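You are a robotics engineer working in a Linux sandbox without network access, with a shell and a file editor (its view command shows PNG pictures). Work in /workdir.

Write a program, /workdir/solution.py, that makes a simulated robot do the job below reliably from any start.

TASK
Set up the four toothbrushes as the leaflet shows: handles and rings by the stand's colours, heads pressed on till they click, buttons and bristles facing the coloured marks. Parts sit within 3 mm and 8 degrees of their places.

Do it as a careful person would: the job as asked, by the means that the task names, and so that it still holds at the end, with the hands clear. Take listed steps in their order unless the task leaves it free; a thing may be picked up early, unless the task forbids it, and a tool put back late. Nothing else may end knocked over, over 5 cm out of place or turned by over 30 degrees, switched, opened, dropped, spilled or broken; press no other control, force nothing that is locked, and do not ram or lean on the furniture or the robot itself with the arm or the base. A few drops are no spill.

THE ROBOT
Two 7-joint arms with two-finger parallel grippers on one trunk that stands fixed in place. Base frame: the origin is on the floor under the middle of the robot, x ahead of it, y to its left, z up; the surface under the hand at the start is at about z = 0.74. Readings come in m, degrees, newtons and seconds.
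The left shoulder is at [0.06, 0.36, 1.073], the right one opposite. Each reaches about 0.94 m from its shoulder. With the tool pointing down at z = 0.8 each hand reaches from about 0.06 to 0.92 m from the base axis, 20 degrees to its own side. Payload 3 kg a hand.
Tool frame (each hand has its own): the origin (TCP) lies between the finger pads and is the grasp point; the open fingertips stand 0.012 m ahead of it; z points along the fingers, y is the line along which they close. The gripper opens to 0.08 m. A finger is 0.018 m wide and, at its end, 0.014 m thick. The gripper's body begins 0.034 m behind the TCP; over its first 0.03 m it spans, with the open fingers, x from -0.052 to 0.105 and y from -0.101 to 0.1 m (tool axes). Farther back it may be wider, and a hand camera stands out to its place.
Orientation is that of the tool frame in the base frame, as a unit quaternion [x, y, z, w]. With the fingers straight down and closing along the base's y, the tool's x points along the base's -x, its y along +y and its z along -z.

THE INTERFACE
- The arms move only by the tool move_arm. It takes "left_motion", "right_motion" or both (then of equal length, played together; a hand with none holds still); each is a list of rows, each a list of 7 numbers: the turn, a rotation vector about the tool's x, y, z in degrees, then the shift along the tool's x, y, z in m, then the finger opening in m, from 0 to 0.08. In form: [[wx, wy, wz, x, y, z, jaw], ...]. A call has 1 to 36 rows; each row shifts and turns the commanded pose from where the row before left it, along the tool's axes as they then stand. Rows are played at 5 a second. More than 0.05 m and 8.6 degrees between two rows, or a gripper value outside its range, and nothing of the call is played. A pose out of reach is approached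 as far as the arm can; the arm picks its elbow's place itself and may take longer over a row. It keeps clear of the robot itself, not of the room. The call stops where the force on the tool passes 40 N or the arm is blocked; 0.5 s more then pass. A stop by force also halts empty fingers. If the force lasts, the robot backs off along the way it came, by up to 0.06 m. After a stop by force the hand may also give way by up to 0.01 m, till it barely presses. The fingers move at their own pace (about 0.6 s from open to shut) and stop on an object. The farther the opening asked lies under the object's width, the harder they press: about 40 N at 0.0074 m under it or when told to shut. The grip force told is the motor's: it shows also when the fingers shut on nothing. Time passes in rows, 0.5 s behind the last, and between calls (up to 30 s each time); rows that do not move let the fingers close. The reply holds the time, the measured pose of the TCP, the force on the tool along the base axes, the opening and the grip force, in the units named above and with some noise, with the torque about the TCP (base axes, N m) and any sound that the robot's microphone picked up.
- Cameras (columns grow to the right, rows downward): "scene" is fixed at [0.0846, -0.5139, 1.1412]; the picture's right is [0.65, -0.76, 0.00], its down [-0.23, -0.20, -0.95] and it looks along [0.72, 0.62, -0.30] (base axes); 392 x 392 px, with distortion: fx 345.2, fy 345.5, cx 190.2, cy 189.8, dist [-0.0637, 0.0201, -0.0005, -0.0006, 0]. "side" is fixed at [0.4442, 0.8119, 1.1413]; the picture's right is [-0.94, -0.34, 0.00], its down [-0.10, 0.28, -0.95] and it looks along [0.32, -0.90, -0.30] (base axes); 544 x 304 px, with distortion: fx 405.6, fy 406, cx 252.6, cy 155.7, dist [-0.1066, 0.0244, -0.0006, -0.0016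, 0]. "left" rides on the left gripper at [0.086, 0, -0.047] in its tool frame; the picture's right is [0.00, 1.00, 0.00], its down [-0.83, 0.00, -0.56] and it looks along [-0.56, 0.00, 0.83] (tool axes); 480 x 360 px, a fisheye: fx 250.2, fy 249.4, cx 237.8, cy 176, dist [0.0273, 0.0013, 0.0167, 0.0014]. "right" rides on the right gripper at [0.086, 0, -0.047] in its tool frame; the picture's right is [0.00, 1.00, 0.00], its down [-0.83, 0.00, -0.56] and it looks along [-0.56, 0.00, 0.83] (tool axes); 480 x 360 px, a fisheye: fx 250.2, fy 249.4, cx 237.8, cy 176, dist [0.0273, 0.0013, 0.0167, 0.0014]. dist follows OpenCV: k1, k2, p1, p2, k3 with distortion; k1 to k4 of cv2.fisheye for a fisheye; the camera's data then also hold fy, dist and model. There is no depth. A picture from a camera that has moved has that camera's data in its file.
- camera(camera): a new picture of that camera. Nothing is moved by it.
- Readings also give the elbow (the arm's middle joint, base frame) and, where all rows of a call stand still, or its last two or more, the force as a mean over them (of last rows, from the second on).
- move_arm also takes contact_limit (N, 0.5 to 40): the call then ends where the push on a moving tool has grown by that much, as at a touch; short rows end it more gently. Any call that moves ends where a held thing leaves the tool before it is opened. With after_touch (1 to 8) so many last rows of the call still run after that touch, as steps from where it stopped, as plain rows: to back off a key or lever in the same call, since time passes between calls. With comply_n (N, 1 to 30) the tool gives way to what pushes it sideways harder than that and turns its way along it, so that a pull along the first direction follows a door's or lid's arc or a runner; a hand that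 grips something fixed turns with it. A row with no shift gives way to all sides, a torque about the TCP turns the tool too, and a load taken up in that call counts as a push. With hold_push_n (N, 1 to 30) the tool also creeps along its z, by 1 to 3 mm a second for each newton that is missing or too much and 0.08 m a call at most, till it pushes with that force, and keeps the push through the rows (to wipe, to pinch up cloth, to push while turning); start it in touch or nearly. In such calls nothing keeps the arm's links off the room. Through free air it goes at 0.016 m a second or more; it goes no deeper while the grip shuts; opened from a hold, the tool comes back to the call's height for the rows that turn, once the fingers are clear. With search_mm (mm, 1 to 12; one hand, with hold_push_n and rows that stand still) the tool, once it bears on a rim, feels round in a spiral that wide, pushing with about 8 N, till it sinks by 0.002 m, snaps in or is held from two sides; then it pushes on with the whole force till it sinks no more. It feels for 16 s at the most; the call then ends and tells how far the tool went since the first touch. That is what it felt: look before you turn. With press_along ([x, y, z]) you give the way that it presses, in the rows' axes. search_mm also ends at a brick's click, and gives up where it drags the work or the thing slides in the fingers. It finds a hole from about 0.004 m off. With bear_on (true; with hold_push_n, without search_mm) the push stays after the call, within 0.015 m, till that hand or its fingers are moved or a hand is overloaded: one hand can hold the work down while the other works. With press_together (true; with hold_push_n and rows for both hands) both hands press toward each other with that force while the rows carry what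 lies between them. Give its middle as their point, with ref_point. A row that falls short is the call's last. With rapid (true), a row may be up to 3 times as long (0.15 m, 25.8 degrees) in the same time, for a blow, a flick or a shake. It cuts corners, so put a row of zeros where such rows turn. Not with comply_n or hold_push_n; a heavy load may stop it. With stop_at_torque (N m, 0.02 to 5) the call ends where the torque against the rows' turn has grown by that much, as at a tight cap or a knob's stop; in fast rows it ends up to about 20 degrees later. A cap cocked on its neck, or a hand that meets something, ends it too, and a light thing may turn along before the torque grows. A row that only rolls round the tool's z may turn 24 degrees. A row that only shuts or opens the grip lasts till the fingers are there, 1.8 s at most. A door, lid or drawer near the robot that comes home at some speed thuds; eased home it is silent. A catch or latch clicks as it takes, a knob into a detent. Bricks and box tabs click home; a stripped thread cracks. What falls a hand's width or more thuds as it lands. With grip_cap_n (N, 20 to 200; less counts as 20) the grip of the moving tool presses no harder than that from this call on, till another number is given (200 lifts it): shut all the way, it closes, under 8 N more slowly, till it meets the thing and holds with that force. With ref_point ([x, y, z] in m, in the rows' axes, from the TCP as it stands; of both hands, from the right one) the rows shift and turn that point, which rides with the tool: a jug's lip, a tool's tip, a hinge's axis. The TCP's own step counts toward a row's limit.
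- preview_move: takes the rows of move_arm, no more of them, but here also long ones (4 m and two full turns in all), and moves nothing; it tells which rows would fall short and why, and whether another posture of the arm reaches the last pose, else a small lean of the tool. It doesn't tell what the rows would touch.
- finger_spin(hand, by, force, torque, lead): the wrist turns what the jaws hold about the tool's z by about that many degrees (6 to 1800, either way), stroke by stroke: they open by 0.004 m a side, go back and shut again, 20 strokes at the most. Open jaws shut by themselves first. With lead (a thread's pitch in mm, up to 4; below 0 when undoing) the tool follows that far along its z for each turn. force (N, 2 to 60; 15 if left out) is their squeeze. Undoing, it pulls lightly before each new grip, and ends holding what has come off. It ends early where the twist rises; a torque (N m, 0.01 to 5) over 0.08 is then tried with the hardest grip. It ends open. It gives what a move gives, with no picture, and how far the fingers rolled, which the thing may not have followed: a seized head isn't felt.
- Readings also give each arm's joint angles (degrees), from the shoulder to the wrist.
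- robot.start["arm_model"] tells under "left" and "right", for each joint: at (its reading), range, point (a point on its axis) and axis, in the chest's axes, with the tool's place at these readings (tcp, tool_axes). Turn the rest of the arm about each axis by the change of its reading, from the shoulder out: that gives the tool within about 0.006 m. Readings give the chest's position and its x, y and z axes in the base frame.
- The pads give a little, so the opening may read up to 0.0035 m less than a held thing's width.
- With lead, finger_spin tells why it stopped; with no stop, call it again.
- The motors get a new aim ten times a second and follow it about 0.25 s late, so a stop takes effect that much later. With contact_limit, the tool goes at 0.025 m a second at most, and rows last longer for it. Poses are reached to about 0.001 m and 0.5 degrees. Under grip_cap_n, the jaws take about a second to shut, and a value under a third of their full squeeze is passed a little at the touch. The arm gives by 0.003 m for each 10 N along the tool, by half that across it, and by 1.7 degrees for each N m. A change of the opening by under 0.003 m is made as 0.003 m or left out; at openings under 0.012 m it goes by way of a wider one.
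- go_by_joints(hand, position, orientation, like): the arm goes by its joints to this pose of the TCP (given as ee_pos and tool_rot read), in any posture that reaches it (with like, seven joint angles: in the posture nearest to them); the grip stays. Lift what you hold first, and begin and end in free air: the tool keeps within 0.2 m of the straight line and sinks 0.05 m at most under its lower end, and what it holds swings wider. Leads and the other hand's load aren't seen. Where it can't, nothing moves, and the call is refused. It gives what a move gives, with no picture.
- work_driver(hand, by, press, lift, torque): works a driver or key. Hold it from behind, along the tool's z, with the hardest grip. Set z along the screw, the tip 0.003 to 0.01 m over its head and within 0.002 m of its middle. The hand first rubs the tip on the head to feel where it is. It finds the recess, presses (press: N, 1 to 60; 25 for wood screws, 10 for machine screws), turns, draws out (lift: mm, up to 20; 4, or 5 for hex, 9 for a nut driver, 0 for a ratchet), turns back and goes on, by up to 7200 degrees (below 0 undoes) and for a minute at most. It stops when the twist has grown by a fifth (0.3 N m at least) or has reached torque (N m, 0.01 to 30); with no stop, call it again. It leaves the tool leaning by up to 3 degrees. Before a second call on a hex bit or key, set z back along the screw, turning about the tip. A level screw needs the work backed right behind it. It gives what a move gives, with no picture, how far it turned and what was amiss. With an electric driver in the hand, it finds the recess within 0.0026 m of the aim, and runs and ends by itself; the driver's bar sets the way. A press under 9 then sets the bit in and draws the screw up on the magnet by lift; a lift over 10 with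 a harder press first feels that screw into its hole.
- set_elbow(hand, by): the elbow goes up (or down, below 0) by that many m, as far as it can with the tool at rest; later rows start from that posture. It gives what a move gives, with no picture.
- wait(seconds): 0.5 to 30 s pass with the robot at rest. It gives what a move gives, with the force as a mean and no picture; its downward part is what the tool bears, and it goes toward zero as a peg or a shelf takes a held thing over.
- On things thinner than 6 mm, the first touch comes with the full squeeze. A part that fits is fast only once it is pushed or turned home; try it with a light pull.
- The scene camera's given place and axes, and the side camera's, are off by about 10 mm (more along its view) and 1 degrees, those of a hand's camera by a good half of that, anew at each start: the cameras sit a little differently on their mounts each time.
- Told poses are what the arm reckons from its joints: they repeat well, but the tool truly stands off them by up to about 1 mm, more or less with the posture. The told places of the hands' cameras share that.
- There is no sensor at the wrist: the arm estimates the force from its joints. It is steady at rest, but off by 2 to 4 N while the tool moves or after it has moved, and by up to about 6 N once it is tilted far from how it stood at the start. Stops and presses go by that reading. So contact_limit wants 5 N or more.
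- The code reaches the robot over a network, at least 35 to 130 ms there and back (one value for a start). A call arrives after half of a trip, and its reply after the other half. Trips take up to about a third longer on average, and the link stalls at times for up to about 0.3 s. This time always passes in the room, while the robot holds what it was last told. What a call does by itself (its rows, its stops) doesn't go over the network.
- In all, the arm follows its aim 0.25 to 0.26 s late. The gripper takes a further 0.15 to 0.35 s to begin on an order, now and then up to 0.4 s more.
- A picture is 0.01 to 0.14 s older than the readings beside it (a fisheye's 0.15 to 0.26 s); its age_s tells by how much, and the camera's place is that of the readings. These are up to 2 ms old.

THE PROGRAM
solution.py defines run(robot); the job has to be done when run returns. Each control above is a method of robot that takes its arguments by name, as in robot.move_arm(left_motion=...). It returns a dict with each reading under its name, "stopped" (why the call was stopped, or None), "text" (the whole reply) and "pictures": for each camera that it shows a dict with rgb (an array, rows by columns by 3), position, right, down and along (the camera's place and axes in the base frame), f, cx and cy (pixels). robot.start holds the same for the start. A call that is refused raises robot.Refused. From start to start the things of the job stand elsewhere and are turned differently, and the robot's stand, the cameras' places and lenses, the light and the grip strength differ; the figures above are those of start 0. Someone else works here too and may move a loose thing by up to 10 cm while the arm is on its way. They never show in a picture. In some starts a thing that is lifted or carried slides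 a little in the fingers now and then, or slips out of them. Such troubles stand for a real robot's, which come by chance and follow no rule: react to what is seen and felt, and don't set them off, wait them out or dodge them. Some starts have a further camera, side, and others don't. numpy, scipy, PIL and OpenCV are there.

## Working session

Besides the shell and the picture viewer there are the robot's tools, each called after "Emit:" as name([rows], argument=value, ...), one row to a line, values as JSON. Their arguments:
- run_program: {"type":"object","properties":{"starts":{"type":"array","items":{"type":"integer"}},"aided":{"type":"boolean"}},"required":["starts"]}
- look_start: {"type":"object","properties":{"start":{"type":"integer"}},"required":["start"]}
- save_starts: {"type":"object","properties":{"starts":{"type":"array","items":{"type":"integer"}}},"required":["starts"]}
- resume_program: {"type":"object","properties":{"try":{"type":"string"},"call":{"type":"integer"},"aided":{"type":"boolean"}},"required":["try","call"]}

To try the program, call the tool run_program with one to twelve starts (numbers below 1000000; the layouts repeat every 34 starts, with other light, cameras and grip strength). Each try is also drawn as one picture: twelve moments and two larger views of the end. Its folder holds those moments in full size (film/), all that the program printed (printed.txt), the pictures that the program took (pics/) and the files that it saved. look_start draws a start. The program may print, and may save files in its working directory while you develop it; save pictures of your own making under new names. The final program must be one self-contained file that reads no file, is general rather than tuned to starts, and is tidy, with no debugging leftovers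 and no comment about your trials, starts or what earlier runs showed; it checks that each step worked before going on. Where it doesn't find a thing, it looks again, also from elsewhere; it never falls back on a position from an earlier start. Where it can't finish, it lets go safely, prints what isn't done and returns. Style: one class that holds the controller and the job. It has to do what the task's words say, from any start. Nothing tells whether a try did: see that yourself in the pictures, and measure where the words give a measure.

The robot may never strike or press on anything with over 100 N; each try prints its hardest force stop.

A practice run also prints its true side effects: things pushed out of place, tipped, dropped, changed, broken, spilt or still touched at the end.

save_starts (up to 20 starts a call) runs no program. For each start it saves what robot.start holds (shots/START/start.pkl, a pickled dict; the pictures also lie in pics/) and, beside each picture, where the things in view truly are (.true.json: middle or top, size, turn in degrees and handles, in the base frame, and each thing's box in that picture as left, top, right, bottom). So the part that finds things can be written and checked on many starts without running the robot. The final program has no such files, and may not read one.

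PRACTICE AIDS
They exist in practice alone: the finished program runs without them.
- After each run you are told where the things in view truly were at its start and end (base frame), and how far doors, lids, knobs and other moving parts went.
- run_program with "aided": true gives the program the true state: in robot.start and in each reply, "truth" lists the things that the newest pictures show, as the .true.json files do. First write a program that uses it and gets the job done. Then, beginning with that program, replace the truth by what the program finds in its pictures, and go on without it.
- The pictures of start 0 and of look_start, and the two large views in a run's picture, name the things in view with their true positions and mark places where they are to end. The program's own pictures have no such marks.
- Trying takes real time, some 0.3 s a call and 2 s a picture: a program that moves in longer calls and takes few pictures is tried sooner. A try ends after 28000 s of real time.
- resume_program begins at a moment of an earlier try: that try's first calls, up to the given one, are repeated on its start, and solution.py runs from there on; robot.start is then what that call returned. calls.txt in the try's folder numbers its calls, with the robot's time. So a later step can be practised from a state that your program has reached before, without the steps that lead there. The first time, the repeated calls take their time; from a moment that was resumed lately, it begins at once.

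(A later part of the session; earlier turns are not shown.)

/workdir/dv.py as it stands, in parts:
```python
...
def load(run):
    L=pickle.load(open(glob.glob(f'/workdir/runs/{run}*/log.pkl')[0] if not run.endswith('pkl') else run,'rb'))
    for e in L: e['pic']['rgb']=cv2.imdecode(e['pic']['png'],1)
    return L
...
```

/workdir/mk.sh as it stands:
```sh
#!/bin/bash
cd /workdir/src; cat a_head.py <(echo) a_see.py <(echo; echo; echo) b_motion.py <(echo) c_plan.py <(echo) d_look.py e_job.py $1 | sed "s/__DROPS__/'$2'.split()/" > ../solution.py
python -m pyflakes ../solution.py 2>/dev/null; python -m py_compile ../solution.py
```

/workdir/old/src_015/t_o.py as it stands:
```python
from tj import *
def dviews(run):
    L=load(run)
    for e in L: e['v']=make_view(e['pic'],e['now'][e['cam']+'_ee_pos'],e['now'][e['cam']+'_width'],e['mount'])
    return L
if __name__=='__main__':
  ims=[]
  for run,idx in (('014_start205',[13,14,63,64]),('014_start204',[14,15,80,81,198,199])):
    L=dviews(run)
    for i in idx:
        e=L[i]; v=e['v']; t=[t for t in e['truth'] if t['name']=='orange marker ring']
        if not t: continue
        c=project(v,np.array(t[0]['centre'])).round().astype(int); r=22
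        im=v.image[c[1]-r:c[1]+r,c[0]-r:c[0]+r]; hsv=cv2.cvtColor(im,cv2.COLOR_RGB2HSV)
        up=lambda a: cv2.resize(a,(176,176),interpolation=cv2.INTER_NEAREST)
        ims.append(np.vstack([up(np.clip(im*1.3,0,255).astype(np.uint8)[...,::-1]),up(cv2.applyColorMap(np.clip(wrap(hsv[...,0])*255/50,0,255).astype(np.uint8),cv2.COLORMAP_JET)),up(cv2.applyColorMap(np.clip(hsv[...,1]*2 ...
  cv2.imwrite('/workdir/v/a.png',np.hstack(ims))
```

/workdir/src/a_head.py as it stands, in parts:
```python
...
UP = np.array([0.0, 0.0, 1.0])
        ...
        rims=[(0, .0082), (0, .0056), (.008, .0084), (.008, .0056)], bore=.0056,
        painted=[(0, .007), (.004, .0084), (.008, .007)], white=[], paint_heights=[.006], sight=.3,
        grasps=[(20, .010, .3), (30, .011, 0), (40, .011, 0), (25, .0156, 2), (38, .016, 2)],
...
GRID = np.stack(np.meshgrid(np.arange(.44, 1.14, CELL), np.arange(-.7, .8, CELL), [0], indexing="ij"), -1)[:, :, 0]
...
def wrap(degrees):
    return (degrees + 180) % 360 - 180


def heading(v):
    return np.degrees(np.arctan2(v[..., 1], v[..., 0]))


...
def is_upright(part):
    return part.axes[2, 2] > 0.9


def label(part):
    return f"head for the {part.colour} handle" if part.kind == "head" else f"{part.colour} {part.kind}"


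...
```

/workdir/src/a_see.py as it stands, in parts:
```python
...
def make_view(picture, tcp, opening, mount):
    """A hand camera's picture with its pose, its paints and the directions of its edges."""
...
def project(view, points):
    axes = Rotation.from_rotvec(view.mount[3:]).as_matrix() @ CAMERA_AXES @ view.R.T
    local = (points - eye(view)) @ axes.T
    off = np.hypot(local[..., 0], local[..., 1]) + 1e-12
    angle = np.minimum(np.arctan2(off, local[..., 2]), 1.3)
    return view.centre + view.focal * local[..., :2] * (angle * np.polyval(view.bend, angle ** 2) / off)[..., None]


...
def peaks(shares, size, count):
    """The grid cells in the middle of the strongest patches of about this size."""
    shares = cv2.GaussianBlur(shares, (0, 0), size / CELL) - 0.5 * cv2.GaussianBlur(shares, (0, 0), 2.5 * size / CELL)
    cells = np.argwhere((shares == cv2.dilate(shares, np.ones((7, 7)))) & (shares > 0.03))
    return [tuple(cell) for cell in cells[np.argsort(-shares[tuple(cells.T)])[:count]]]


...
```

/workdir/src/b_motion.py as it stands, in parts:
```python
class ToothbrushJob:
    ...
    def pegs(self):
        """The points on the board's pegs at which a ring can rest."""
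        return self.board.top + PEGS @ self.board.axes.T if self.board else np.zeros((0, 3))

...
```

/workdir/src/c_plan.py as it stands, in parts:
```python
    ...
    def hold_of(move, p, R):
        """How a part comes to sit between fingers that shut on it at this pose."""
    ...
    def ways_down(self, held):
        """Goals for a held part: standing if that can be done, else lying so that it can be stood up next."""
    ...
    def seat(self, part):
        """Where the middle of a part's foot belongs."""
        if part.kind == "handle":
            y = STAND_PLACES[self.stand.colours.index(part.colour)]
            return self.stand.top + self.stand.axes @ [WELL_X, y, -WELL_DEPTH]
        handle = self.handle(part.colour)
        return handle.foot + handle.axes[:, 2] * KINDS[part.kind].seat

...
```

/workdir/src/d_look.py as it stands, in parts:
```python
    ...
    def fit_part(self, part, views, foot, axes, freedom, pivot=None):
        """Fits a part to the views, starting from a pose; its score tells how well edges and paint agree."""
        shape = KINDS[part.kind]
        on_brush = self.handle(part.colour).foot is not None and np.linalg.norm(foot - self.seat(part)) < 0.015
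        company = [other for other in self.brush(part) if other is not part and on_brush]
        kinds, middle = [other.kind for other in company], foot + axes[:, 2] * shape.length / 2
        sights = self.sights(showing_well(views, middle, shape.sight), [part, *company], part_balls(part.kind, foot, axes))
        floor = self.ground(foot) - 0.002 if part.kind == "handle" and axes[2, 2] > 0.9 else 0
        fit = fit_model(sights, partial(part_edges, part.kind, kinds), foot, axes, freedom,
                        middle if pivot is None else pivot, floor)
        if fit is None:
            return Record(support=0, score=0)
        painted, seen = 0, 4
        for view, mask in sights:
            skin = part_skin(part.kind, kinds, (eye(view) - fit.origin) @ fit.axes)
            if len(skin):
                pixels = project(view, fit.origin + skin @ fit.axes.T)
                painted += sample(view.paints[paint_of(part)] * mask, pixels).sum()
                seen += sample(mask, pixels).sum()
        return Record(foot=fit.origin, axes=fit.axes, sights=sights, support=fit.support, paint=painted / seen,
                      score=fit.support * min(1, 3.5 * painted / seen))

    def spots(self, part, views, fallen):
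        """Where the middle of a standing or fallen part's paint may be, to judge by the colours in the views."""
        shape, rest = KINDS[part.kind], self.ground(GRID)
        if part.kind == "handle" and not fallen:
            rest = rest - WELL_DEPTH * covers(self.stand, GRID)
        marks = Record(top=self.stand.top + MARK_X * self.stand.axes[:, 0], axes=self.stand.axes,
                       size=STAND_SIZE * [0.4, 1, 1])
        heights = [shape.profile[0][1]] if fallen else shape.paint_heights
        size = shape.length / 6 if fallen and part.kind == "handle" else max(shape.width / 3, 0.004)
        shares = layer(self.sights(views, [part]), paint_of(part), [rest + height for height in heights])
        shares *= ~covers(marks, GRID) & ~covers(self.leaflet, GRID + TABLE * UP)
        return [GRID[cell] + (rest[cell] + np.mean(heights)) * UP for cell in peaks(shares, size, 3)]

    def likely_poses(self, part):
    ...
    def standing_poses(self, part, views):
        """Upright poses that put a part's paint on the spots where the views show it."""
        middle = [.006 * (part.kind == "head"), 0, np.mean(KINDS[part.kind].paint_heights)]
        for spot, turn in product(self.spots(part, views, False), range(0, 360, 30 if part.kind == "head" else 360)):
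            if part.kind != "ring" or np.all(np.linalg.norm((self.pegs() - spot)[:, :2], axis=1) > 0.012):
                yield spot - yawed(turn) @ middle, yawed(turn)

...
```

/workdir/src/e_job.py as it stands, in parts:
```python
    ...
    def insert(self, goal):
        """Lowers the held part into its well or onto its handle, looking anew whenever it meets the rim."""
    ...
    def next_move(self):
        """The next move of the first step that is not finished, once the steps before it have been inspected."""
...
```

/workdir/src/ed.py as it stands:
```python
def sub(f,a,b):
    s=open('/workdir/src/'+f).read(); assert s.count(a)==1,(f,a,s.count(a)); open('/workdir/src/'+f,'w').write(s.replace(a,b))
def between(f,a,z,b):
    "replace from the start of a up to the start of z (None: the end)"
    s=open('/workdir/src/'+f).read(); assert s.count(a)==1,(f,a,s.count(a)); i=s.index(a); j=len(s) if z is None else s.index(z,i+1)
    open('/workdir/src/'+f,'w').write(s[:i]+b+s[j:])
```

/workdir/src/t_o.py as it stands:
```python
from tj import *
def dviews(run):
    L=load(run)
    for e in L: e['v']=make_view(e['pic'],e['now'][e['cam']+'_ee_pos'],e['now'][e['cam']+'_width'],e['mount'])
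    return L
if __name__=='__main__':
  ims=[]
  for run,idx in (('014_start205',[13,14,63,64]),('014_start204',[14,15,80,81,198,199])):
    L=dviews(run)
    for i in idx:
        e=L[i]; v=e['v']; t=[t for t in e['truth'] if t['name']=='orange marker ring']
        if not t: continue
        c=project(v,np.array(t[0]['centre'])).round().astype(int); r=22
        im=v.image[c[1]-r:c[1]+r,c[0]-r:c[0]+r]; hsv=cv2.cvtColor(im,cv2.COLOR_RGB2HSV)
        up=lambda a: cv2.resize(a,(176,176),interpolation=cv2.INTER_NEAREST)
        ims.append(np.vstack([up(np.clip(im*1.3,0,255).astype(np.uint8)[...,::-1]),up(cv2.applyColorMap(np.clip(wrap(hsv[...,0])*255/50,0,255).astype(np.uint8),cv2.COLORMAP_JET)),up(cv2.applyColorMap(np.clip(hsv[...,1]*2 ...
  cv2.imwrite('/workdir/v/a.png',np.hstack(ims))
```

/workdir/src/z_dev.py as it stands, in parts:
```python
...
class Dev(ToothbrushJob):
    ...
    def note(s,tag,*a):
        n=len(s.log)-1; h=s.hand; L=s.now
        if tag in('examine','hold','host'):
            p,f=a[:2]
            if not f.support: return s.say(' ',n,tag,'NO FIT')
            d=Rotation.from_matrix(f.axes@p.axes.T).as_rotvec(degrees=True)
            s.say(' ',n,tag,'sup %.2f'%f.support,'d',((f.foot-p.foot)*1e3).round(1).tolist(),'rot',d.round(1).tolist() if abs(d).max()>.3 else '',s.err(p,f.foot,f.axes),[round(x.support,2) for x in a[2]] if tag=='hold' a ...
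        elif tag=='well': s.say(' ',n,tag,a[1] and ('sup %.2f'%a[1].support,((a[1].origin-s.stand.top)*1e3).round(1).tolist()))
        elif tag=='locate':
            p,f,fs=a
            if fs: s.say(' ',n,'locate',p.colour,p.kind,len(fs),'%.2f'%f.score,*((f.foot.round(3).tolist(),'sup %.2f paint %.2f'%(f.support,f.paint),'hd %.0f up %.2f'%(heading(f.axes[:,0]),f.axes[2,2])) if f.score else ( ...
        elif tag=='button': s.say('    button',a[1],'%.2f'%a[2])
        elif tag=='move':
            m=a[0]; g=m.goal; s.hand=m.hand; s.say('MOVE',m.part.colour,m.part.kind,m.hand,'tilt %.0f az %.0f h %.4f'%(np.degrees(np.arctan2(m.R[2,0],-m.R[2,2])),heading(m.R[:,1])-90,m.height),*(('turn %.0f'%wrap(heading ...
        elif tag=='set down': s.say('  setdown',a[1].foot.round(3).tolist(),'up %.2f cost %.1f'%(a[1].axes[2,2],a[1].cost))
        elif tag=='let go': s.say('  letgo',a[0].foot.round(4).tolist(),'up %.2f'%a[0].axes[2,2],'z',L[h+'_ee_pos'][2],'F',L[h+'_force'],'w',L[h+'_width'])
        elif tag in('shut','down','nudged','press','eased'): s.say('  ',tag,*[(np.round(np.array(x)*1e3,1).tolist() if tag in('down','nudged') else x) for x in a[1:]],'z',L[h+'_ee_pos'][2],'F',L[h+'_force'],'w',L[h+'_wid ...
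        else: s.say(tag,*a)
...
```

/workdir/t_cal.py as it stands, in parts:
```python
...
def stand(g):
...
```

```bash
cd /workdir/src; cat >> t_f.py <<'E'
if len(sys.argv)>3:
    for p in J.parts[:4]:
        if is_upright(p): p.foot,p.axes=J.seat(p),J.stand.axes
    t=time.time(); m=J.next_move(); print('%.1fs'%(time.time()-t),label(m.part),m.hand,m.height,m.R[:,2],m.cost)
    t=time.time(); g=next(J.ways_down(J.hold_of(m,m.p,m.R))); print('%.1fs'%(time.time()-t),g)
E
python t_f.py 015_start211 'range(34,44)' 1 | tail -5; cat t_plan.py
```

```text
1.1s green handle left 0.133 [ 0.4537 -0.4553 -0.766 ] False
0.1s blue handle left 0.035 [-0.0239 -0.3412 -0.9397] 1.399420034166663
0.5s namespace(foot=array([0.5338, 0.0708, 0.7542]), axes=array([[ 0.0498, -0.4975,  0.866 ],
       [-0.0863,  0.8617,  0.5   ],
       [-0.995 , -0.0997, -0.    ]]), is_seat=False, in_place=False, cost=0.7229957756624741)
import sys,time; sys.path.insert(0,'/workdir')
exec(''.join(open('/workdir/src/'+f).read() for f in ('a_head.py','b_motion.py','c_plan.py')))
from lay import truth,start
def world(J,T):
    for t in T:
        n=t['name']; c=np.array(t['centre']); A=yawed(t['yaw']-90)
        if 'stand' in n: J.stand=Record(top=np.r_[c[:2],.77],axes=A,size=STAND_SIZE,colours=list(COLOURS))
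        elif 'board' in n: J.board=Record(top=np.r_[c[:2],.754],axes=A,size=BOARD_SIZE)
        elif 'leaf' not in n:
            k='handle' if 'handle' in n else 'ring' if 'ring' in n else 'head'
            f=np.r_[c[:2],t['foot_top_z'][0]]-(A[:,0]*.0023 if k=='head' else 0)
            J.parts.append(Record(kind=k,colour=n.split()[0] if k!='head' else None,foot=f,axes=A))
    for p,c in zip(sorted([p for p in J.parts if p.kind=='head'],key=lambda p:-p.foot[1]),COLOURS): p.colour=c
if __name__=='__main__':
  for s in map(int,sys.argv[1:]):
    J=ToothbrushJob(Record(start=start(s))); world(J,truth(s)); out=[]; t0=time.time()
    for kind in KINDS:
        for it in range(12):
            todo=[p for p in J.parts if p.kind==kind and not(J.is_seated(p) and (kind=='ring' or abs(wrap(heading(p.axes[:,0])-180))<1))]
            if not todo: break
            try: m=J.plan(todo)
            except Trouble as e: out.append('FAIL '+str(e)); break
            m.part.foot=m.foot; m.part.axes=yawed(m.put-m.pick)@m.part.axes
            out.append(f"{m.part.colour[0]}{m.hand[0].upper()}{m.tilt}{'=' if m.in_place else '>' if m.to_seat else '~'}{m.pick:.0f}/{m.put:.0f}({m.cost:.1f})")
        out.append('|')
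    print(s,len(out)-3,' '.join(out),'%.0fs'%(time.time()-t0),flush=True)
```

Emit:
run_program(starts=[207,208,211], aided=true)

```text
start 207: the program ran to its end; ended at 746 s after 608 calls; force stops 0; side effects: none; picture: runs/016_start207/film.png
truly, at the start (base frame, m): blue toothbrush handle middle [0.594, 0.117, 0.828], turned -93.0 degrees; blue marker ring middle [0.747, -0.338, 0.768], turned -70.0 degrees; green toothbrush handle middle [0.937, 0.234, 0.828], turned -118.0 degrees; green marker ring middle [0.712, -0.244, 0.768], turned -70.0 degrees; pink toothbrush handle middle [0.789, 0.302, 0.828], turned -55.0 degrees; pink marker ring middle [0.764, -0.385, 0.768], turned -70.0 degrees; orange toothbrush handle middle [0.83, 0.155, 0.828], turned -91.0 degrees; orange marker ring middle [0.73, -0.291, 0.768], turned -70.0 degrees; brush head middle [0.763, -0.225, 0.79], turned -90.0 degrees; brush head middle [0.781, -0.272, 0.79], turned -55.0 degrees; brush head middle [0.798, -0.319, 0.79], turned -70.0 degrees; brush head middle [0.816, -0.367, 0.79], turned -40.0 degrees; toothbrush charging stand middle [0.778, -0.05, 0.755], turned -90.0 degrees; brush head board middle [0.764, -0.305, 0.754], turned -70.0 degrees
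truly, at the end (base frame, m): blue toothbrush handle middle [0.787, 0.037, 0.835], turned -92.0 degrees; blue marker ring middle [0.787, 0.037, 0.9], turned -79.0 degrees; green toothbrush handle middle [0.787, -0.021, 0.835], turned -90.0 degrees; green marker ring middle [0.787, -0.021, 0.9], turned -39.0 degrees; pink toothbrush handle middle [0.786, -0.078, 0.835], turned -89.0 degrees; pink marker ring middle [0.786, -0.079, 0.9], turned -75.0 degrees; orange toothbrush handle middle [0.787, -0.137, 0.835], turned -87.0 degrees; orange marker ring middle [0.786, -0.137, 0.9], turned -67.0 degrees; brush head middle [0.785, 0.037, 0.94], turned -92.0 degrees; brush head middle [0.785, -0.021, 0.94], turned -88.0 degrees; brush head middle [0.784, -0.078, 0.94], turned -90.0 degrees; brush head middle [0.785, -0.137, 0.94], turned -90.0 degrees
All four toothbrushes are set up.
moves 14 []

start 208: the program ran to its end; ended at 686 s after 557 calls; force stops 0; side effects: none; picture: runs/016_start208/film.png
truly, at the start (base frame, m): blue toothbrush handle middle [0.716, 0.182, 0.828], turned -82.0 degrees; blue marker ring middle [0.644, -0.231, 0.768], turned -86.0 degrees; green toothbrush handle middle [0.936, 0.3, 0.828], turned -98.0 degrees; green marker ring middle [0.638, -0.131, 0.768], turned -86.0 degrees; pink toothbrush handle middle [0.746, 0.372, 0.828], turned -94.0 degrees; pink marker ring middle [0.647, -0.281, 0.768], turned -86.0 degrees; orange toothbrush handle middle [0.777, 0.194, 0.828], turned -73.0 degrees; orange marker ring middle [0.641, -0.181, 0.768], turned -86.0 degrees; brush head middle [0.692, -0.127, 0.79], turned -106.0 degrees; brush head middle [0.695, -0.178, 0.79], turned -71.0 degrees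; brush head middle [0.698, -0.227, 0.79], turned -86.0 degrees; brush head middle [0.702, -0.278, 0.79], turned -56.0 degrees; brush head board middle [0.671, -0.204, 0.754], turned -86.0 degrees; toothbrush charging stand middle [0.828, 0.0, 0.755], turned -90.0 degrees
truly, at the end (base frame, m): blue toothbrush handle middle [0.837, 0.087, 0.835], turned -91.0 degrees; blue marker ring middle [0.837, 0.087, 0.9], turned -88.0 degrees; green toothbrush handle middle [0.837, 0.029, 0.835], turned -92.0 degrees; green marker ring middle [0.837, 0.029, 0.9], turned -60.0 degrees; pink toothbrush handle middle [0.836, -0.028, 0.835], turned -89.0 degrees; pink marker ring middle [0.836, -0.028, 0.9], turned -99.0 degrees; orange toothbrush handle middle [0.836, -0.087, 0.835], turned -90.0 degrees; orange marker ring middle [0.836, -0.087, 0.9], turned -72.0 degrees; brush head middle [0.835, 0.087, 0.94], turned -91.0 degrees; brush head middle [0.835, 0.029, 0.94], turned -91.0 degrees; brush head middle [0.835, -0.029, 0.94], turned -90.0 degrees; brush head middle [0.834, -0.087, 0.94], turned -90.0 degrees
All four toothbrushes are set up.
moves 12 []

start 211: the program ran to its end; ended at 1504 s after 999 calls; force stops 0; side effects: none; picture: runs/016_start211/film.png
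truly, at the start (base frame, m): blue toothbrush handle middle [0.743, 0.177, 0.828], turned -30.0 degrees; blue marker ring middle [0.608, -0.212, 0.768], turned -89.0 degrees; green toothbrush handle middle [0.864, 0.374, 0.828], turned -134.0 degrees; green marker ring middle [0.606, -0.112, 0.768], turned -89.0 degrees; pink toothbrush handle middle [0.602, 0.217, 0.828], turned -83.0 degrees; pink marker ring middle [0.609, -0.262, 0.768], turned -89.0 degrees; orange toothbrush handle middle [0.886, 0.201, 0.828], turned -131.0 degrees; orange marker ring middle [0.607, -0.162, 0.768], turned -89.0 degrees; brush head middle [0.66, -0.111, 0.79], turned -109.0 degrees; brush head middle [0.661, -0.162, 0.79], turned -74.0 degrees; brush head middle [0.662, -0.211, 0.79], turned -89.0 degrees; brush head middle [0.663, -0.262, 0.79], turned -59.0 degrees; brush head board middle [0.635, -0.187, 0.754], turned -89.0 degrees; toothbrush charging stand middle [0.778, 0.0, 0.755], turned -90.0 degrees
truly, at the end (base frame, m): blue toothbrush handle middle [0.787, 0.086, 0.835], turned -91.0 degrees; blue marker ring middle [0.786, 0.086, 0.9], turned -95.0 degrees; green toothbrush handle middle [0.786, 0.029, 0.835], turned -89.0 degrees; green marker ring middle [0.786, 0.029, 0.9], turned -61.0 degrees; pink toothbrush handle middle [0.786, -0.028, 0.835], turned -89.0 degrees; pink marker ring middle [0.786, -0.029, 0.9], turned -104.0 degrees; orange toothbrush handle middle [0.786, -0.087, 0.836], turned -88.0 degrees; orange marker ring middle [0.607, -0.162, 0.768], turned -89.0 degrees; brush head middle [0.785, 0.086, 0.94], turned -90.0 degrees; brush head middle [0.784, 0.029, 0.94], turned -90.0 degrees; brush head middle [0.784, -0.028, 0.94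], turned -91.0 degrees; brush head middle [0.663, -0.262, 0.79], turned -59.0 degrees
Looking again: the green handle has slipped out of the fingers.
Looking again: the orange ring is not to be seen or not to be reached.
Looking again: the orange ring is not to be seen or not to be reached.
Looking again: the orange ring is not to be seen or not to be reached.
Not done: orange ring, head for the orange handle.
moves 17 ['TROUBLE the green handle has slipped out of the fingers', 'TROUBLE the orange ring is not to be seen or not to be reached', 'TROUBLE the orange ring is not to be seen or not to be reached', 'TROUBLE the orange ring is not to be seen or not to be reached']
```

```bash
cd /workdir; grep -n "MOVE\|TROUBLE\|SURVEY\|INSPECT\|setdown\|letgo\|orange ring\|!!" runs/016_start211/dev.txt | cut -c1-165 | head -70
```

```text
18:  82   15 locate orange ring 5 0.60 [0.607 -0.162 0.764] sup 0.75 paint 0.23 hd 0 up 1.00
23:  82 SURVEY 
24:  82 MOVE green handle left tilt 40 az -196 h 0.1330 turn 42 seat  [0.864 0.374 0.74]
30: 123 TROUBLE the green handle has slipped out of the fingers
44: 173   27 locate orange ring 6 0.55 [0.607 -0.162 0.764] sup 0.72 paint 0.22 hd 0 up 1.00
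45: 173   27 locate orange ring 2 0.04 [0.684 -0.174 0.74] sup 0.26 paint 0.04 hd 0 up 1.00
46: 173   27 locate orange ring 10 0.62 [0.608 -0.157 0.761] sup 0.62 paint 0.64 hd 66 up -0.01
51: 173 SURVEY 
52: 173 MOVE green handle left tilt -20 az -54 h 0.0550 RESCUE open 0.040 cost 1.0 up 0.00 [0.848 0.323 0.759]
58: 212   setdown [0.525 0.035 0.755] up 0.00 cost 0.7
60: 218   letgo [0.5243 0.0354 0.7553] up -0.00 z 0.7572 F [1.6 1.3 -1.3] w 0.0271
72: 270   40 locate orange ring 6 0.59 [0.608 -0.157 0.761] sup 0.59 paint 0.56 hd -113 up 0.01
73: 270   40 locate orange ring 2 0.05 [0.684 -0.173 0.74] sup 0.30 paint 0.05 hd 0 up 1.00
74: 270   40 locate orange ring 15 0.66 [0.608 -0.156 0.763] sup 0.66 paint 0.52 hd 72 up -0.14
79: 270 SURVEY 
80: 270 MOVE green handle left tilt 20 az 14 h 0.1220 RESCUE open 0.038 cost 1.6 up 0.01 [0.524 0.036 0.755]
86: 320   setdown [0.618 -0.001 0.74] up 1.00 cost 1.2
88: 326   letgo [0.6176 -0.0008 0.739] up 1.00 z 0.8601 F [-0.8 -0.5 -1.1] w 0.0257
100: 383   53 locate orange ring 6 0.69 [0.608 -0.156 0.762] sup 0.69 paint 0.47 hd 76 up -0.11
105: 383 SURVEY 
106: 383 MOVE orange handle left tilt -20 az -87 h 0.0150 RESCUE open 0.040 cost 1.4 up -0.02 [0.822 0.233 0.759]
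112: 426   setdown [0.525 0.033 0.754] up 0.00 cost 1.4
114: 432   letgo [0.5252 0.0329 0.755] up -0.00 z 0.7622 F [1.3 1.1 -1.1] w 0.027
127: 484   66 locate orange ring 6 0.71 [0.607 -0.162 0.764] sup 0.73 paint 0.28 hd 0 up 1.00
132: 484 SURVEY 
133: 484 MOVE orange handle left tilt 20 az 16 h 0.1220 RESCUE open 0.038 cost 1.6 up 0.01 [0.523 0.033 0.754]
139: 524   setdown [0.668 0.299 0.74] up 1.00 cost 1.4
141: 531   letgo [0.6675 0.2989 0.7385] up 1.00 z 0.8613 F [-0.6 2.0 5.2] w 0.0255
155: 582   79 locate orange ring 6 0.54 [0.607 -0.162 0.764] sup 0.75 paint 0.20 hd 0 up 1.00
156: 582   79 locate orange ring 2 0.07 [0.684 -0.175 0.74] sup 0.28 paint 0.07 hd 0 up 1.00
157: 582   79 locate orange ring 15 0.66 [0.606 -0.163 0.761] sup 0.66 paint 0.46 hd 72 up 0.14
162: 582 SURVEY 
163: 582 MOVE pink handle left tilt 20 az -164 h 0.0350 RESCUE open 0.040 cost 1.3 up 0.02 [0.609 0.219 0.755]
169: 614   setdown [0.521 0.06 0.754] up 0.00 cost 1.7
171: 620   letgo [0.5213 0.0604 0.7576] up -0.00 z 0.7589 F [3.8 1.1 -0.5] w 0.0271
184: 674   92 locate orange ring 6 0.65 [0.606 -0.164 0.761] sup 0.65 paint 0.50 hd 71 up 0.12
189: 674 SURVEY 
190: 674 MOVE pink handle left tilt 20 az -0 h 0.1340 RESCUE open 0.038 cost 1.6 up 0.02 [0.521 0.062 0.754]
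197: 722   setdown [0.618 0.239 0.74] up 1.00 cost 1.8
199: 728   letgo [0.6183 0.2388 0.7386] up 1.00 z 0.8729 F [2.1 0.5 -2.4] w 0.0246
212: 784   105 locate orange ring 6 0.71 [0.606 -0.164 0.761] sup 0.71 paint 0.53 hd 74 up 0.11
217: 784 SURVEY 
218: 784 MOVE pink handle right tilt 40 az -131 h 0.1330 turn -33 seat  [0.618 0.241 0.74]
230: 830 MOVE green handle left tilt 40 az -174 h 0.1330 turn -47 seat  [0.617 0.001 0.74]
242: 880 MOVE blue handle left tilt 40 az -160 h 0.1330 turn -60 seat  [0.743 0.177 0.74]
254: 929 MOVE orange handle right tilt 40 az -130 h 0.1330 turn -36 seat  [0.668 0.299 0.74]
274: 990 INSPECT bha:[-1.1 0.5 0.0]/0 gha:[-0.2 0.0 0.0]/1 pha:[-1.1 -0.3 0.0]/-0 oha:[-0.6 -0.8 0.0]/0
275: 990 MOVE green ring left tilt 30 az -220 h 0.0110 turn 25 seat  [0.607 -0.112 0.764]
287:1031 MOVE blue ring left tilt 30 az -195 h 0.0110 turn -5 seat  [0.609 -0.212 0.764]
299:1068 MOVE pink ring right tilt 20 az -145 h 0.0100 turn -15 seat  [0.61 -0.262 0.764]
311:1108 TROUBLE the orange ring is not to be seen or not to be reached
323:1176   173 locate orange ring 12 0.67 [0.606 -0.164 0.761] sup 0.67 paint 0.55 hd 74 up 0.10
328:1176 SURVEY bha:[0.0 0.6 0.0]/-1 gha:[0.3 -0.2 0.0]/-2 pha:[-0.3 0.3 0.0]/-1 oha:[0.1 -0.4 0.0]/0 bri:[0.3 -0.2 0.4]/0 gri:[0.6 0.6 -0.6]/-0 pri:[0.5 0.3 -0.6]/0
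329:1176 TROUBLE the orange ring is not to be seen or not to be reached
341:1246   183 locate orange ring 12 0.61 [0.606 -0.164 0.761] sup 0.61 paint 0.59 hd 73 up 0.09
346:1246 SURVEY bha:[-0.3 0.6 0.0]/-1 gha:[0.5 -0.1 0.0]/-0 pha:[-0.3 0.4 0.0]/0 oha:[0.2 -0.3 0.0]/1 bri:[0.5 0.0 -0.1]/0 gri:[0.2 0.6 -0.5]/-0 pri:[0.1 0.3 0.3]/0
347:1246 TROUBLE the orange ring is not to be seen or not to be reached
363:1315 SURVEY bha:[0.0 0.8 0.0]/-1 gha:[0.6 -0.1 0.0]/-2 pha:[-0.0 0.3 0.0]/-1 oha:[0.6 -0.5 0.0]/0 bri:[0.3 -0.1 -0.5]/0 gri:[0.4 0.6 -0.8]/0 pri:[0.8 0.3 -1.1]/0
375:1327 INSPECT bha:[0.1 0.9 0.0]/-0 gha:[0.7 0.1 0.0]/-1 pha:[-0.2 0.3 0.0]/-0 oha:[0.3 -0.5 0.0]/0 bri:[0.3 -0.2 -0.4]/0 gri:[-0.2 0.4 -0.7]/0 pri:[1.4 0.1 -1.4]/
376:1327 MOVE pink head right tilt 20 az -146 h 0.0510 turn -3 seat  [0.665 -0.211 0.754]
390:1375    !! heard: snap
394:1382 MOVE blue head left tilt 30 az -220 h 0.0510 turn 20 seat  [0.663 -0.111 0.754]
408:1428    !! heard: snap
412:1436 MOVE green head right tilt 20 az -145 h 0.0510 turn -15 seat  [0.663 -0.161 0.754]
425:1478    !! heard: snap
443:1495 INSPECT bha:[1.1 -0.1 0.0]/-1 gha:[0.2 0.2 0.0]/-1 pha:[0.4 0.6 0.0]/-0 oha:[-0.0 -0.3 0.0]/1 bri:[-0.4 -0.3 1.2]/0 gri:[-0.2 0.0 2.1]/0 pri:[-0.1 -0.9 0.3]
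```

```bash
cd /workdir/src; cat > t_o3.py <<'E'
from t_o import *
ims=[]
for run,idx in eval(sys.argv[1]):
    L=dviews(run)
    for i in idx:
        e=L[i]; v=e['v']; t=[t for t in e['truth'] if t['name']=='orange marker ring']
        if not t: continue
        c=project(v,np.array(t[0]['centre'])).round().astype(int); r=18
        im=v.image[c[1]-r:c[1]+r,c[0]-r:c[0]+r]; hsv=cv2.cvtColor(im,cv2.COLOR_RGB2HSV)
        up=lambda a: cv2.resize(a,(144,144),interpolation=cv2.INTER_NEAREST)
        jet=lambda a: up(cv2.applyColorMap(np.clip(a*255,0,255).astype(np.uint8),cv2.COLORMAP_JET))
        ims.append(np.vstack([up(np.clip(im*1.3,0,255).astype(np.uint8)[...,::-1]),jet(wrap(hsv[...,0])/50),jet(hsv[...,1]),jet(v.paints['orange'][c[1]-r:c[1]+r,c[0]-r:c[0]+r])]))
cv2.imwrite('/workdir/v/a.png',np.hstack(ims))
E
python t_o3.py "[('016_start211',[14,15,26,27,39,40]),('016_start207',[14,15]),('016_start208',[14,15])]"
```

```text
Shell command timed out.
Tool interaction exceeded 880.0 seconds.
```

View /workdir/v/a.png

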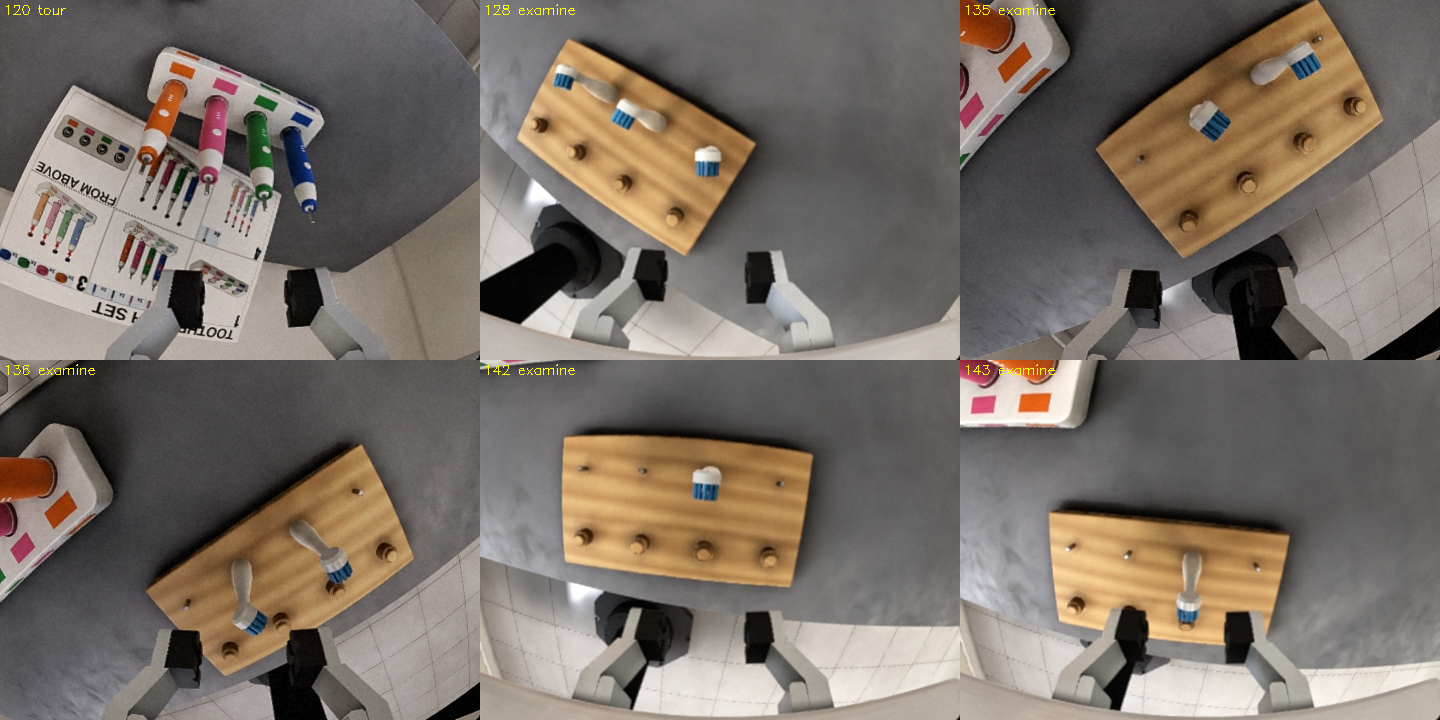

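```bash

```

```text
(no output)
```

```bash
cd /workdir/src; free -m; pgrep -af python | head; python - <<'E'
s=open('t_o.py').read()
a=s.index('def dviews'); b=s.index("if __name__")
s=s[:a]+'''class Lazy(dict):
    def __missing__(e,k):
        e['pic']['rgb']=cv2.imdecode(e['pic']['png'],1)
        e['v']=make_view(e['pic'],e['now'][e['cam']+'_ee_pos'],e['now'][e['cam']+'_width'],e['mount']); return e['v']
def dviews(run):
    return [Lazy(e) for e in pickle.load(open(glob.glob(f'/workdir/runs/{run}*/log.pkl')[0],'rb'))]
'''
open('t_o.py','w').write(s)
E
timeout 100 python t_o3.py "[('016_start211',[14,15,26,27,39,40]),('016_start207',[14,15]),('016_start208',[14,15])]"
```

```text
               total        used        free      shared  buff/cache   available
Mem:            3984         257        3814          13          71        3726
Swap:              0           0           0
```

View /workdir/v/a.png

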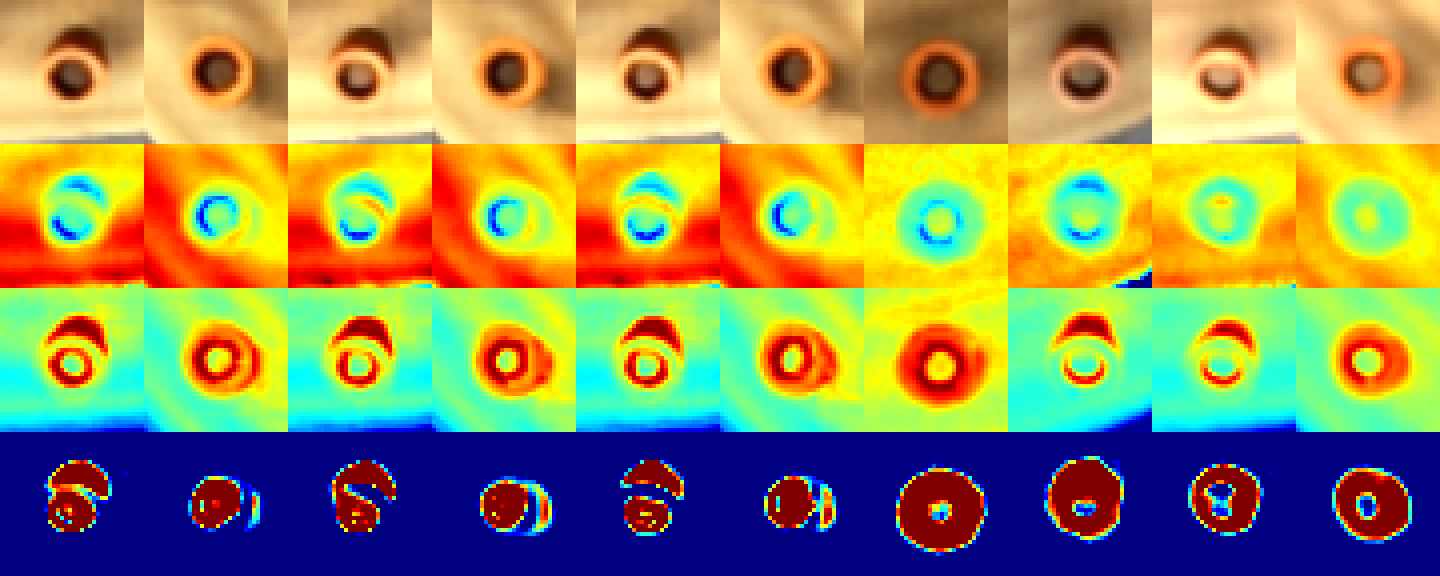

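```bash
cd /workdir/src; cat > /tmp/e5.py <<'E'
import sys; sys.path.insert(0,'/workdir/src')
from ed import *
sub('a_head.py','painted=[(0, .007), (.004, .0084), (.008, .007)], white=[], paint_heights=[.006], sight=.3,','painted=[(0, .007), (.004, .0084), (.008, .007), (.002, .0056), (.006, .0056)],\n        white=[], paint_heights=[.006], sight=.3,')
sub('d_look.py','min(1, 3.5 * painted / seen)','min(1, 4 * painted / seen)')
sub('d_look.py','''        return [GRID[cell] + (rest[cell] + np.mean(heights)) * UP for cell in peaks(shares, size, 3)]
''','''        spots = [GRID[cell] + (rest[cell] + np.mean(heights)) * UP for cell in peaks(shares, size, 3)]
        return [spot for spot in spots
                if part.kind != "ring" or np.all(np.linalg.norm((self.pegs() - spot)[:, :2], axis=1) > 0.011)]
''')
sub('d_look.py','''            if part.kind != "ring" or np.all(np.linalg.norm((self.pegs() - spot)[:, :2], axis=1) > 0.012):
                yield spot''','''            yield spot''')
sub('z_dev.py',"heading(m.R[:,1])-90,m.height","wrap(heading(m.R[:,1])+90),m.height")
E
python /tmp/e5.py; sed -i 's/self.inspected=set(KINDS)//' t_f.py; timeout 200 python t_f.py 016_start211 'range(67,80)' | grep -i "ring"; cd ..; ./mk.sh z_dev.py "ring head"
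```

```text
blue ring [ 0.7 -0.2  0. ] [0. 0. 1.] ['0.90(0.70)/0.00'] 0.1s
green ring [-0.2  0.2  0. ] [0. 0. 1.] ['0.65(0.78)/0.12'] 0.2s
pink ring [0.4 0.  0. ] [0. 0. 1.] ['0.79(0.68)/0.00'] 0.1s
orange ring [0.4 0.2 0. ] [0. 0. 1.] ['0.75(0.49)/0.00'] 0.1s
```

Emit:
run_program(starts=[213,214,215,216], aided=true)

```text
start 213: the program ran to its end; ended at 1540 s after 1020 calls; force stops 1, the hardest at 40 N; side effects: none; picture: runs/017_start213/film.png
truly, at the start (base frame, m): blue toothbrush handle middle [0.705, 0.22, 0.828], turned -40.0 degrees; blue marker ring middle [0.69, -0.295, 0.768], turned -115.0 degrees; green toothbrush handle middle [0.736, 0.329, 0.828], turned -108.0 degrees; green marker ring middle [0.731, -0.204, 0.768], turned -115.0 degrees; pink toothbrush handle middle [0.611, 0.304, 0.828], turned -80.0 degrees; pink marker ring middle [0.669, -0.341, 0.768], turned -115.0 degrees; orange toothbrush handle middle [0.794, 0.229, 0.828], turned -115.0 degrees; orange marker ring middle [0.71, -0.25, 0.768], turned -115.0 degrees; brush head middle [0.781, -0.226, 0.79], turned -135.0 degrees; brush head middle [0.76, -0.273, 0.79], turned -100.0 degrees; brush head middle [0.739, -0.318, 0.79], turned -115.0 degrees; brush head middle [0.718, -0.364, 0.79], turned -85.0 degrees; brush head board middle [0.725, -0.284, 0.754], turned -115.0 degrees; toothbrush charging stand middle [0.778, 0.05, 0.755], turned -90.0 degrees; leaflet middle [0.964, 0.054, 0.873], turned -97.0 degrees
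truly, at the end (base frame, m): blue toothbrush handle middle [0.786, 0.137, 0.835], turned -92.0 degrees; blue marker ring middle [0.786, 0.138, 0.9], turned -72.0 degrees; green toothbrush handle middle [0.786, 0.078, 0.835], turned -91.0 degrees; green marker ring middle [0.785, 0.079, 0.9], turned -104.0 degrees; pink toothbrush handle middle [0.787, 0.021, 0.835], turned -90.0 degrees; pink marker ring middle [0.786, 0.021, 0.9], turned -113.0 degrees; orange toothbrush handle middle [0.787, -0.037, 0.835], turned -90.0 degrees; orange marker ring middle [0.787, -0.037, 0.9], turned -152.0 degrees; brush head middle [0.784, 0.078, 0.94], turned -89.0 degrees; brush head middle [0.785, 0.021, 0.94], turned -91.0 degrees; brush head middle [0.785, -0.037, 0.94], turned -92.0 degrees; brush head middle [0.575, -0.058, 0.747], turned -107.0 degrees
Looking again: the orange ring has slipped out of the fingers.
Looking again: the head for the orange handle has slipped out of the fingers.
Looking again: the head for the blue handle is not to be seen or not to be reached.
Looking again: the head for the blue handle is not to be seen or not to be reached.
Looking again: the head for the blue handle is not to be seen or not to be reached.
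Not done: head for the blue handle.
moves 14 ['TROUBLE the orange ring has slipped out of the fingers', 'TROUBLE the head for the orange handle has slipped out of the fin', 'TROUBLE the head for the blue handle is not to be seen or not to ', 'TROUBLE the head for the blue handle is not to be seen or not to ', 'TROUBLE the head for the blue handle is not to be seen or not to ']

start 214: the program ran to its end; ended at 1633 s after 996 calls; force stops 0; side effects: none; picture: runs/017_start214/film.png
truly, at the start (base frame, m): blue toothbrush handle middle [0.717, 0.378, 0.828], turned -66.0 degrees; blue marker ring middle [0.75, -0.204, 0.768], turned -61.0 degrees; green toothbrush handle middle [0.831, 0.483, 0.828], turned -108.0 degrees; green marker ring middle [0.701, -0.116, 0.768], turned -61.0 degrees; pink toothbrush handle middle [0.819, 0.413, 0.828], turned -54.0 degrees; pink marker ring middle [0.775, -0.247, 0.768], turned -61.0 degrees; orange toothbrush handle middle [0.913, 0.285, 0.828], turned -85.0 degrees; orange marker ring middle [0.726, -0.16, 0.768], turned -61.0 degrees; brush head middle [0.748, -0.089, 0.79], turned -81.0 degrees; brush head middle [0.773, -0.134, 0.79], turned -46.0 degrees; brush head middle [0.797, -0.177, 0.79], turned -61.0 degrees; brush head middle [0.822, -0.221, 0.79], turned -31.0 degrees; brush head board middle [0.762, -0.168, 0.754], turned -61.0 degrees
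truly, at the end (base frame, m): blue toothbrush handle middle [0.787, 0.188, 0.835], turned -91.0 degrees; blue marker ring middle [0.787, 0.187, 0.9], turned -103.0 degrees; green toothbrush handle middle [0.785, 0.129, 0.835], turned -91.0 degrees; green marker ring middle [0.786, 0.128, 0.9], turned -40.0 degrees; pink toothbrush handle middle [0.785, 0.07, 0.836], turned -89.0 degrees; pink marker ring middle [0.779, -0.1, 0.758], turned -60.0 degrees; orange toothbrush handle middle [0.786, 0.014, 0.835], turned -90.0 degrees; orange marker ring middle [0.786, 0.013, 0.9], turned -63.0 degrees; brush head middle [0.785, 0.188, 0.94], turned -89.0 degrees; brush head middle [0.773, -0.134, 0.79], turned -46.0 degrees; brush head middle [0.784, 0.014, 0.94], turned -89.0 degrees; brush head middle [0.615, -0.023, 0.747], turned 67.0 degrees
Looking again: the pink ring has slipped out of the fingers.
Looking again: the pink ring is not to be seen or not to be reached.
Looking again: the pink ring is not to be seen or not to be reached.
Looking again: the pink ring is not to be seen or not to be reached.
Looking again: the head for the blue handle has slipped out of the fingers.
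Looking again: the head for the orange handle has slipped out of the fingers.
Looking again: the head for the green handle is not where it was.
Looking again: the head for the green handle is not where it was.
Looking again: the head for the green handle is not where it was.
Looking again: the head for the green handle is not where it was.
Not done: pink ring, head for the green handle, head for the pink handle.
moves 17 ['TROUBLE the pink ring has slipped out of the fingers', 'TROUBLE the pink ring is not to be seen or not to be reached', 'TROUBLE the pink ring is not to be seen or not to be reached', 'TROUBLE the pink ring is not to be seen or not to be reached', 'TROUBLE the head for the blue handle has slipped out of the finge', 'TROUBLE the head for the orange handle has slipped out of the fin', 'TROUBLE the head for the green handle is not where it was', 'TROUBLE the head for the green handle is not where it was', 'TROUBLE the head for the green handle is not where it was', 'TROUBLE the head for the green handle is not where it was']

start 215: the program ran to its end; ended at 1452 s after 882 calls; force stops 0; side effects: none; picture: runs/017_start215/film.png
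truly, at the start (base frame, m): blue toothbrush handle middle [0.724, 0.283, 0.828], turned -81.0 degrees; blue marker ring middle [0.615, -0.25, 0.768], turned -110.0 degrees; green toothbrush handle middle [0.797, 0.388, 0.828], turned -102.0 degrees; green marker ring middle [0.649, -0.156, 0.768], turned -110.0 degrees; pink toothbrush handle middle [0.606, 0.392, 0.828], turned -82.0 degrees; pink marker ring middle [0.598, -0.297, 0.768], turned -110.0 degrees; orange toothbrush handle middle [0.755, 0.22, 0.828], turned -121.0 degrees; orange marker ring middle [0.632, -0.203, 0.768], turned -110.0 degrees; brush head middle [0.701, -0.174, 0.79], turned -130.0 degrees; brush head middle [0.683, -0.222, 0.79], turned -95.0 degrees; brush head middle [0.666, -0.268, 0.79], turned -110.0 degrees; brush head middle [0.649, -0.316, 0.79], turned -80.0 degrees; brush head board middle [0.65, -0.236, 0.754], turned -110.0 degrees; toothbrush charging stand middle [0.778, 0.05, 0.755], turned -90.0 degrees
truly, at the end (base frame, m): blue toothbrush handle middle [0.786, 0.138, 0.836], turned -90.0 degrees; blue marker ring middle [0.767, 0.097, 0.774], turned -110.0 degrees; green toothbrush handle middle [0.787, 0.078, 0.835], turned -89.0 degrees; green marker ring middle [0.787, 0.078, 0.9], turned -88.0 degrees; pink toothbrush handle middle [0.787, 0.021, 0.835], turned -90.0 degrees; pink marker ring middle [0.787, 0.021, 0.9], turned -90.0 degrees; orange toothbrush handle middle [0.786, -0.037, 0.836], turned -89.0 degrees; orange marker ring middle [0.641, -0.228, 0.758], turned 166.0 degrees; brush head middle [0.785, 0.078, 0.94], turned -90.0 degrees; brush head middle [0.636, -0.085, 0.747], turned 46.0 degrees; brush head middle [0.785, 0.021,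 0.94], turned -89.0 degrees; brush head middle [0.649, -0.316, 0.79], turned -80.0 degrees
Looking again: the orange ring has slipped out of the fingers.
Looking again: the blue ring has slipped out of the fingers.
Looking again: the blue ring is not to be seen or not to be reached.
Looking again: the blue ring is not to be seen or not to be reached.
Looking again: the blue ring is not to be seen or not to be reached.
Looking again: the orange ring is not to be seen or not to be reached.
Looking again: the orange ring is not to be seen or not to be reached.
Looking again: the orange ring is not to be seen or not to be reached.
Looking again: the head for the green handle has slipped out of the fingers.
Not done: blue ring, orange ring, head for the orange handle, head for the blue handle.
moves 12 ['TROUBLE the orange ring has slipped out of the fingers', 'TROUBLE the blue ring has slipped out of the fingers', 'TROUBLE the blue ring is not to be seen or not to be reached', 'TROUBLE the blue ring is not to be seen or not to be reached', 'TROUBLE the blue ring is not to be seen or not to be reached', 'TROUBLE the orange ring is not to be seen or not to be reached', 'TROUBLE the orange ring is not to be seen or not to be reached', 'TROUBLE the orange ring is not to be seen or not to be reached', 'TROUBLE the head for the green handle has slipped out of the fing']

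start 216: the program ran to its end; ended at 1423 s after 943 calls; force stops 0; side effects: none; picture: runs/017_start216/film.png
truly, at the start (base frame, m): blue toothbrush handle middle [0.721, 0.37, 0.828], turned -31.0 degrees; blue marker ring middle [0.698, -0.147, 0.768], turned -88.0 degrees; green toothbrush handle middle [0.96, 0.486, 0.828], turned -96.0 degrees; green marker ring middle [0.695, -0.047, 0.768], turned -88.0 degrees; pink toothbrush handle middle [0.808, 0.461, 0.828], turned -90.0 degrees; pink marker ring middle [0.699, -0.197, 0.768], turned -88.0 degrees; orange toothbrush handle middle [0.749, 0.25, 0.828], turned -97.0 degrees; orange marker ring middle [0.696, -0.097, 0.768], turned -88.0 degrees; brush head middle [0.749, -0.045, 0.79], turned -108.0 degrees; brush head middle [0.751, -0.096, 0.79], turned -73.0 degrees; brush head middle [0.752, -0.145, 0.79], turned -88.0 degrees; brush head middle [0.753, -0.196, 0.79], turned -58.0 degrees; toothbrush charging stand middle [0.828, 0.15, 0.755], turned -90.0 degrees
truly, at the end (base frame, m): blue toothbrush handle middle [0.836, 0.236, 0.836], turned -91.0 degrees; blue marker ring middle [0.814, 0.186, 0.774], turned -91.0 degrees; green toothbrush handle middle [0.837, 0.179, 0.835], turned -89.0 degrees; green marker ring middle [0.837, 0.178, 0.9], turned -60.0 degrees; pink toothbrush handle middle [0.836, 0.12, 0.835], turned -90.0 degrees; pink marker ring middle [0.836, 0.12, 0.9], turned -84.0 degrees; orange toothbrush handle middle [0.836, 0.063, 0.835], turned -90.0 degrees; orange marker ring middle [0.837, 0.064, 0.9], turned -68.0 degrees; brush head middle [0.749, -0.045, 0.79], turned -108.0 degrees; brush head middle [0.835, 0.179, 0.94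], turned -91.0 degrees; brush head middle [0.834, 0.12, 0.94], turned -91.0 degrees; brush head middle [0.835, 0.063, 0.94], turned -92.0 degrees
Looking again: the blue ring has slipped out of the fingers.
Looking again: the blue ring is not to be seen or not to be reached.
Looking again: the blue ring is not to be seen or not to be reached.
Looking again: the blue ring is not to be seen or not to be reached.
Looking again: the head for the pink handle has slipped out of the fingers.
Not done: blue ring, head for the blue handle.
moves 13 ['TROUBLE the blue ring has slipped out of the fingers', 'TROUBLE the blue ring is not to be seen or not to be reached', 'TROUBLE the blue ring is not to be seen or not to be reached', 'TROUBLE the blue ring is not to be seen or not to be reached', 'TROUBLE the head for the pink handle has slipped out of the finge']
```

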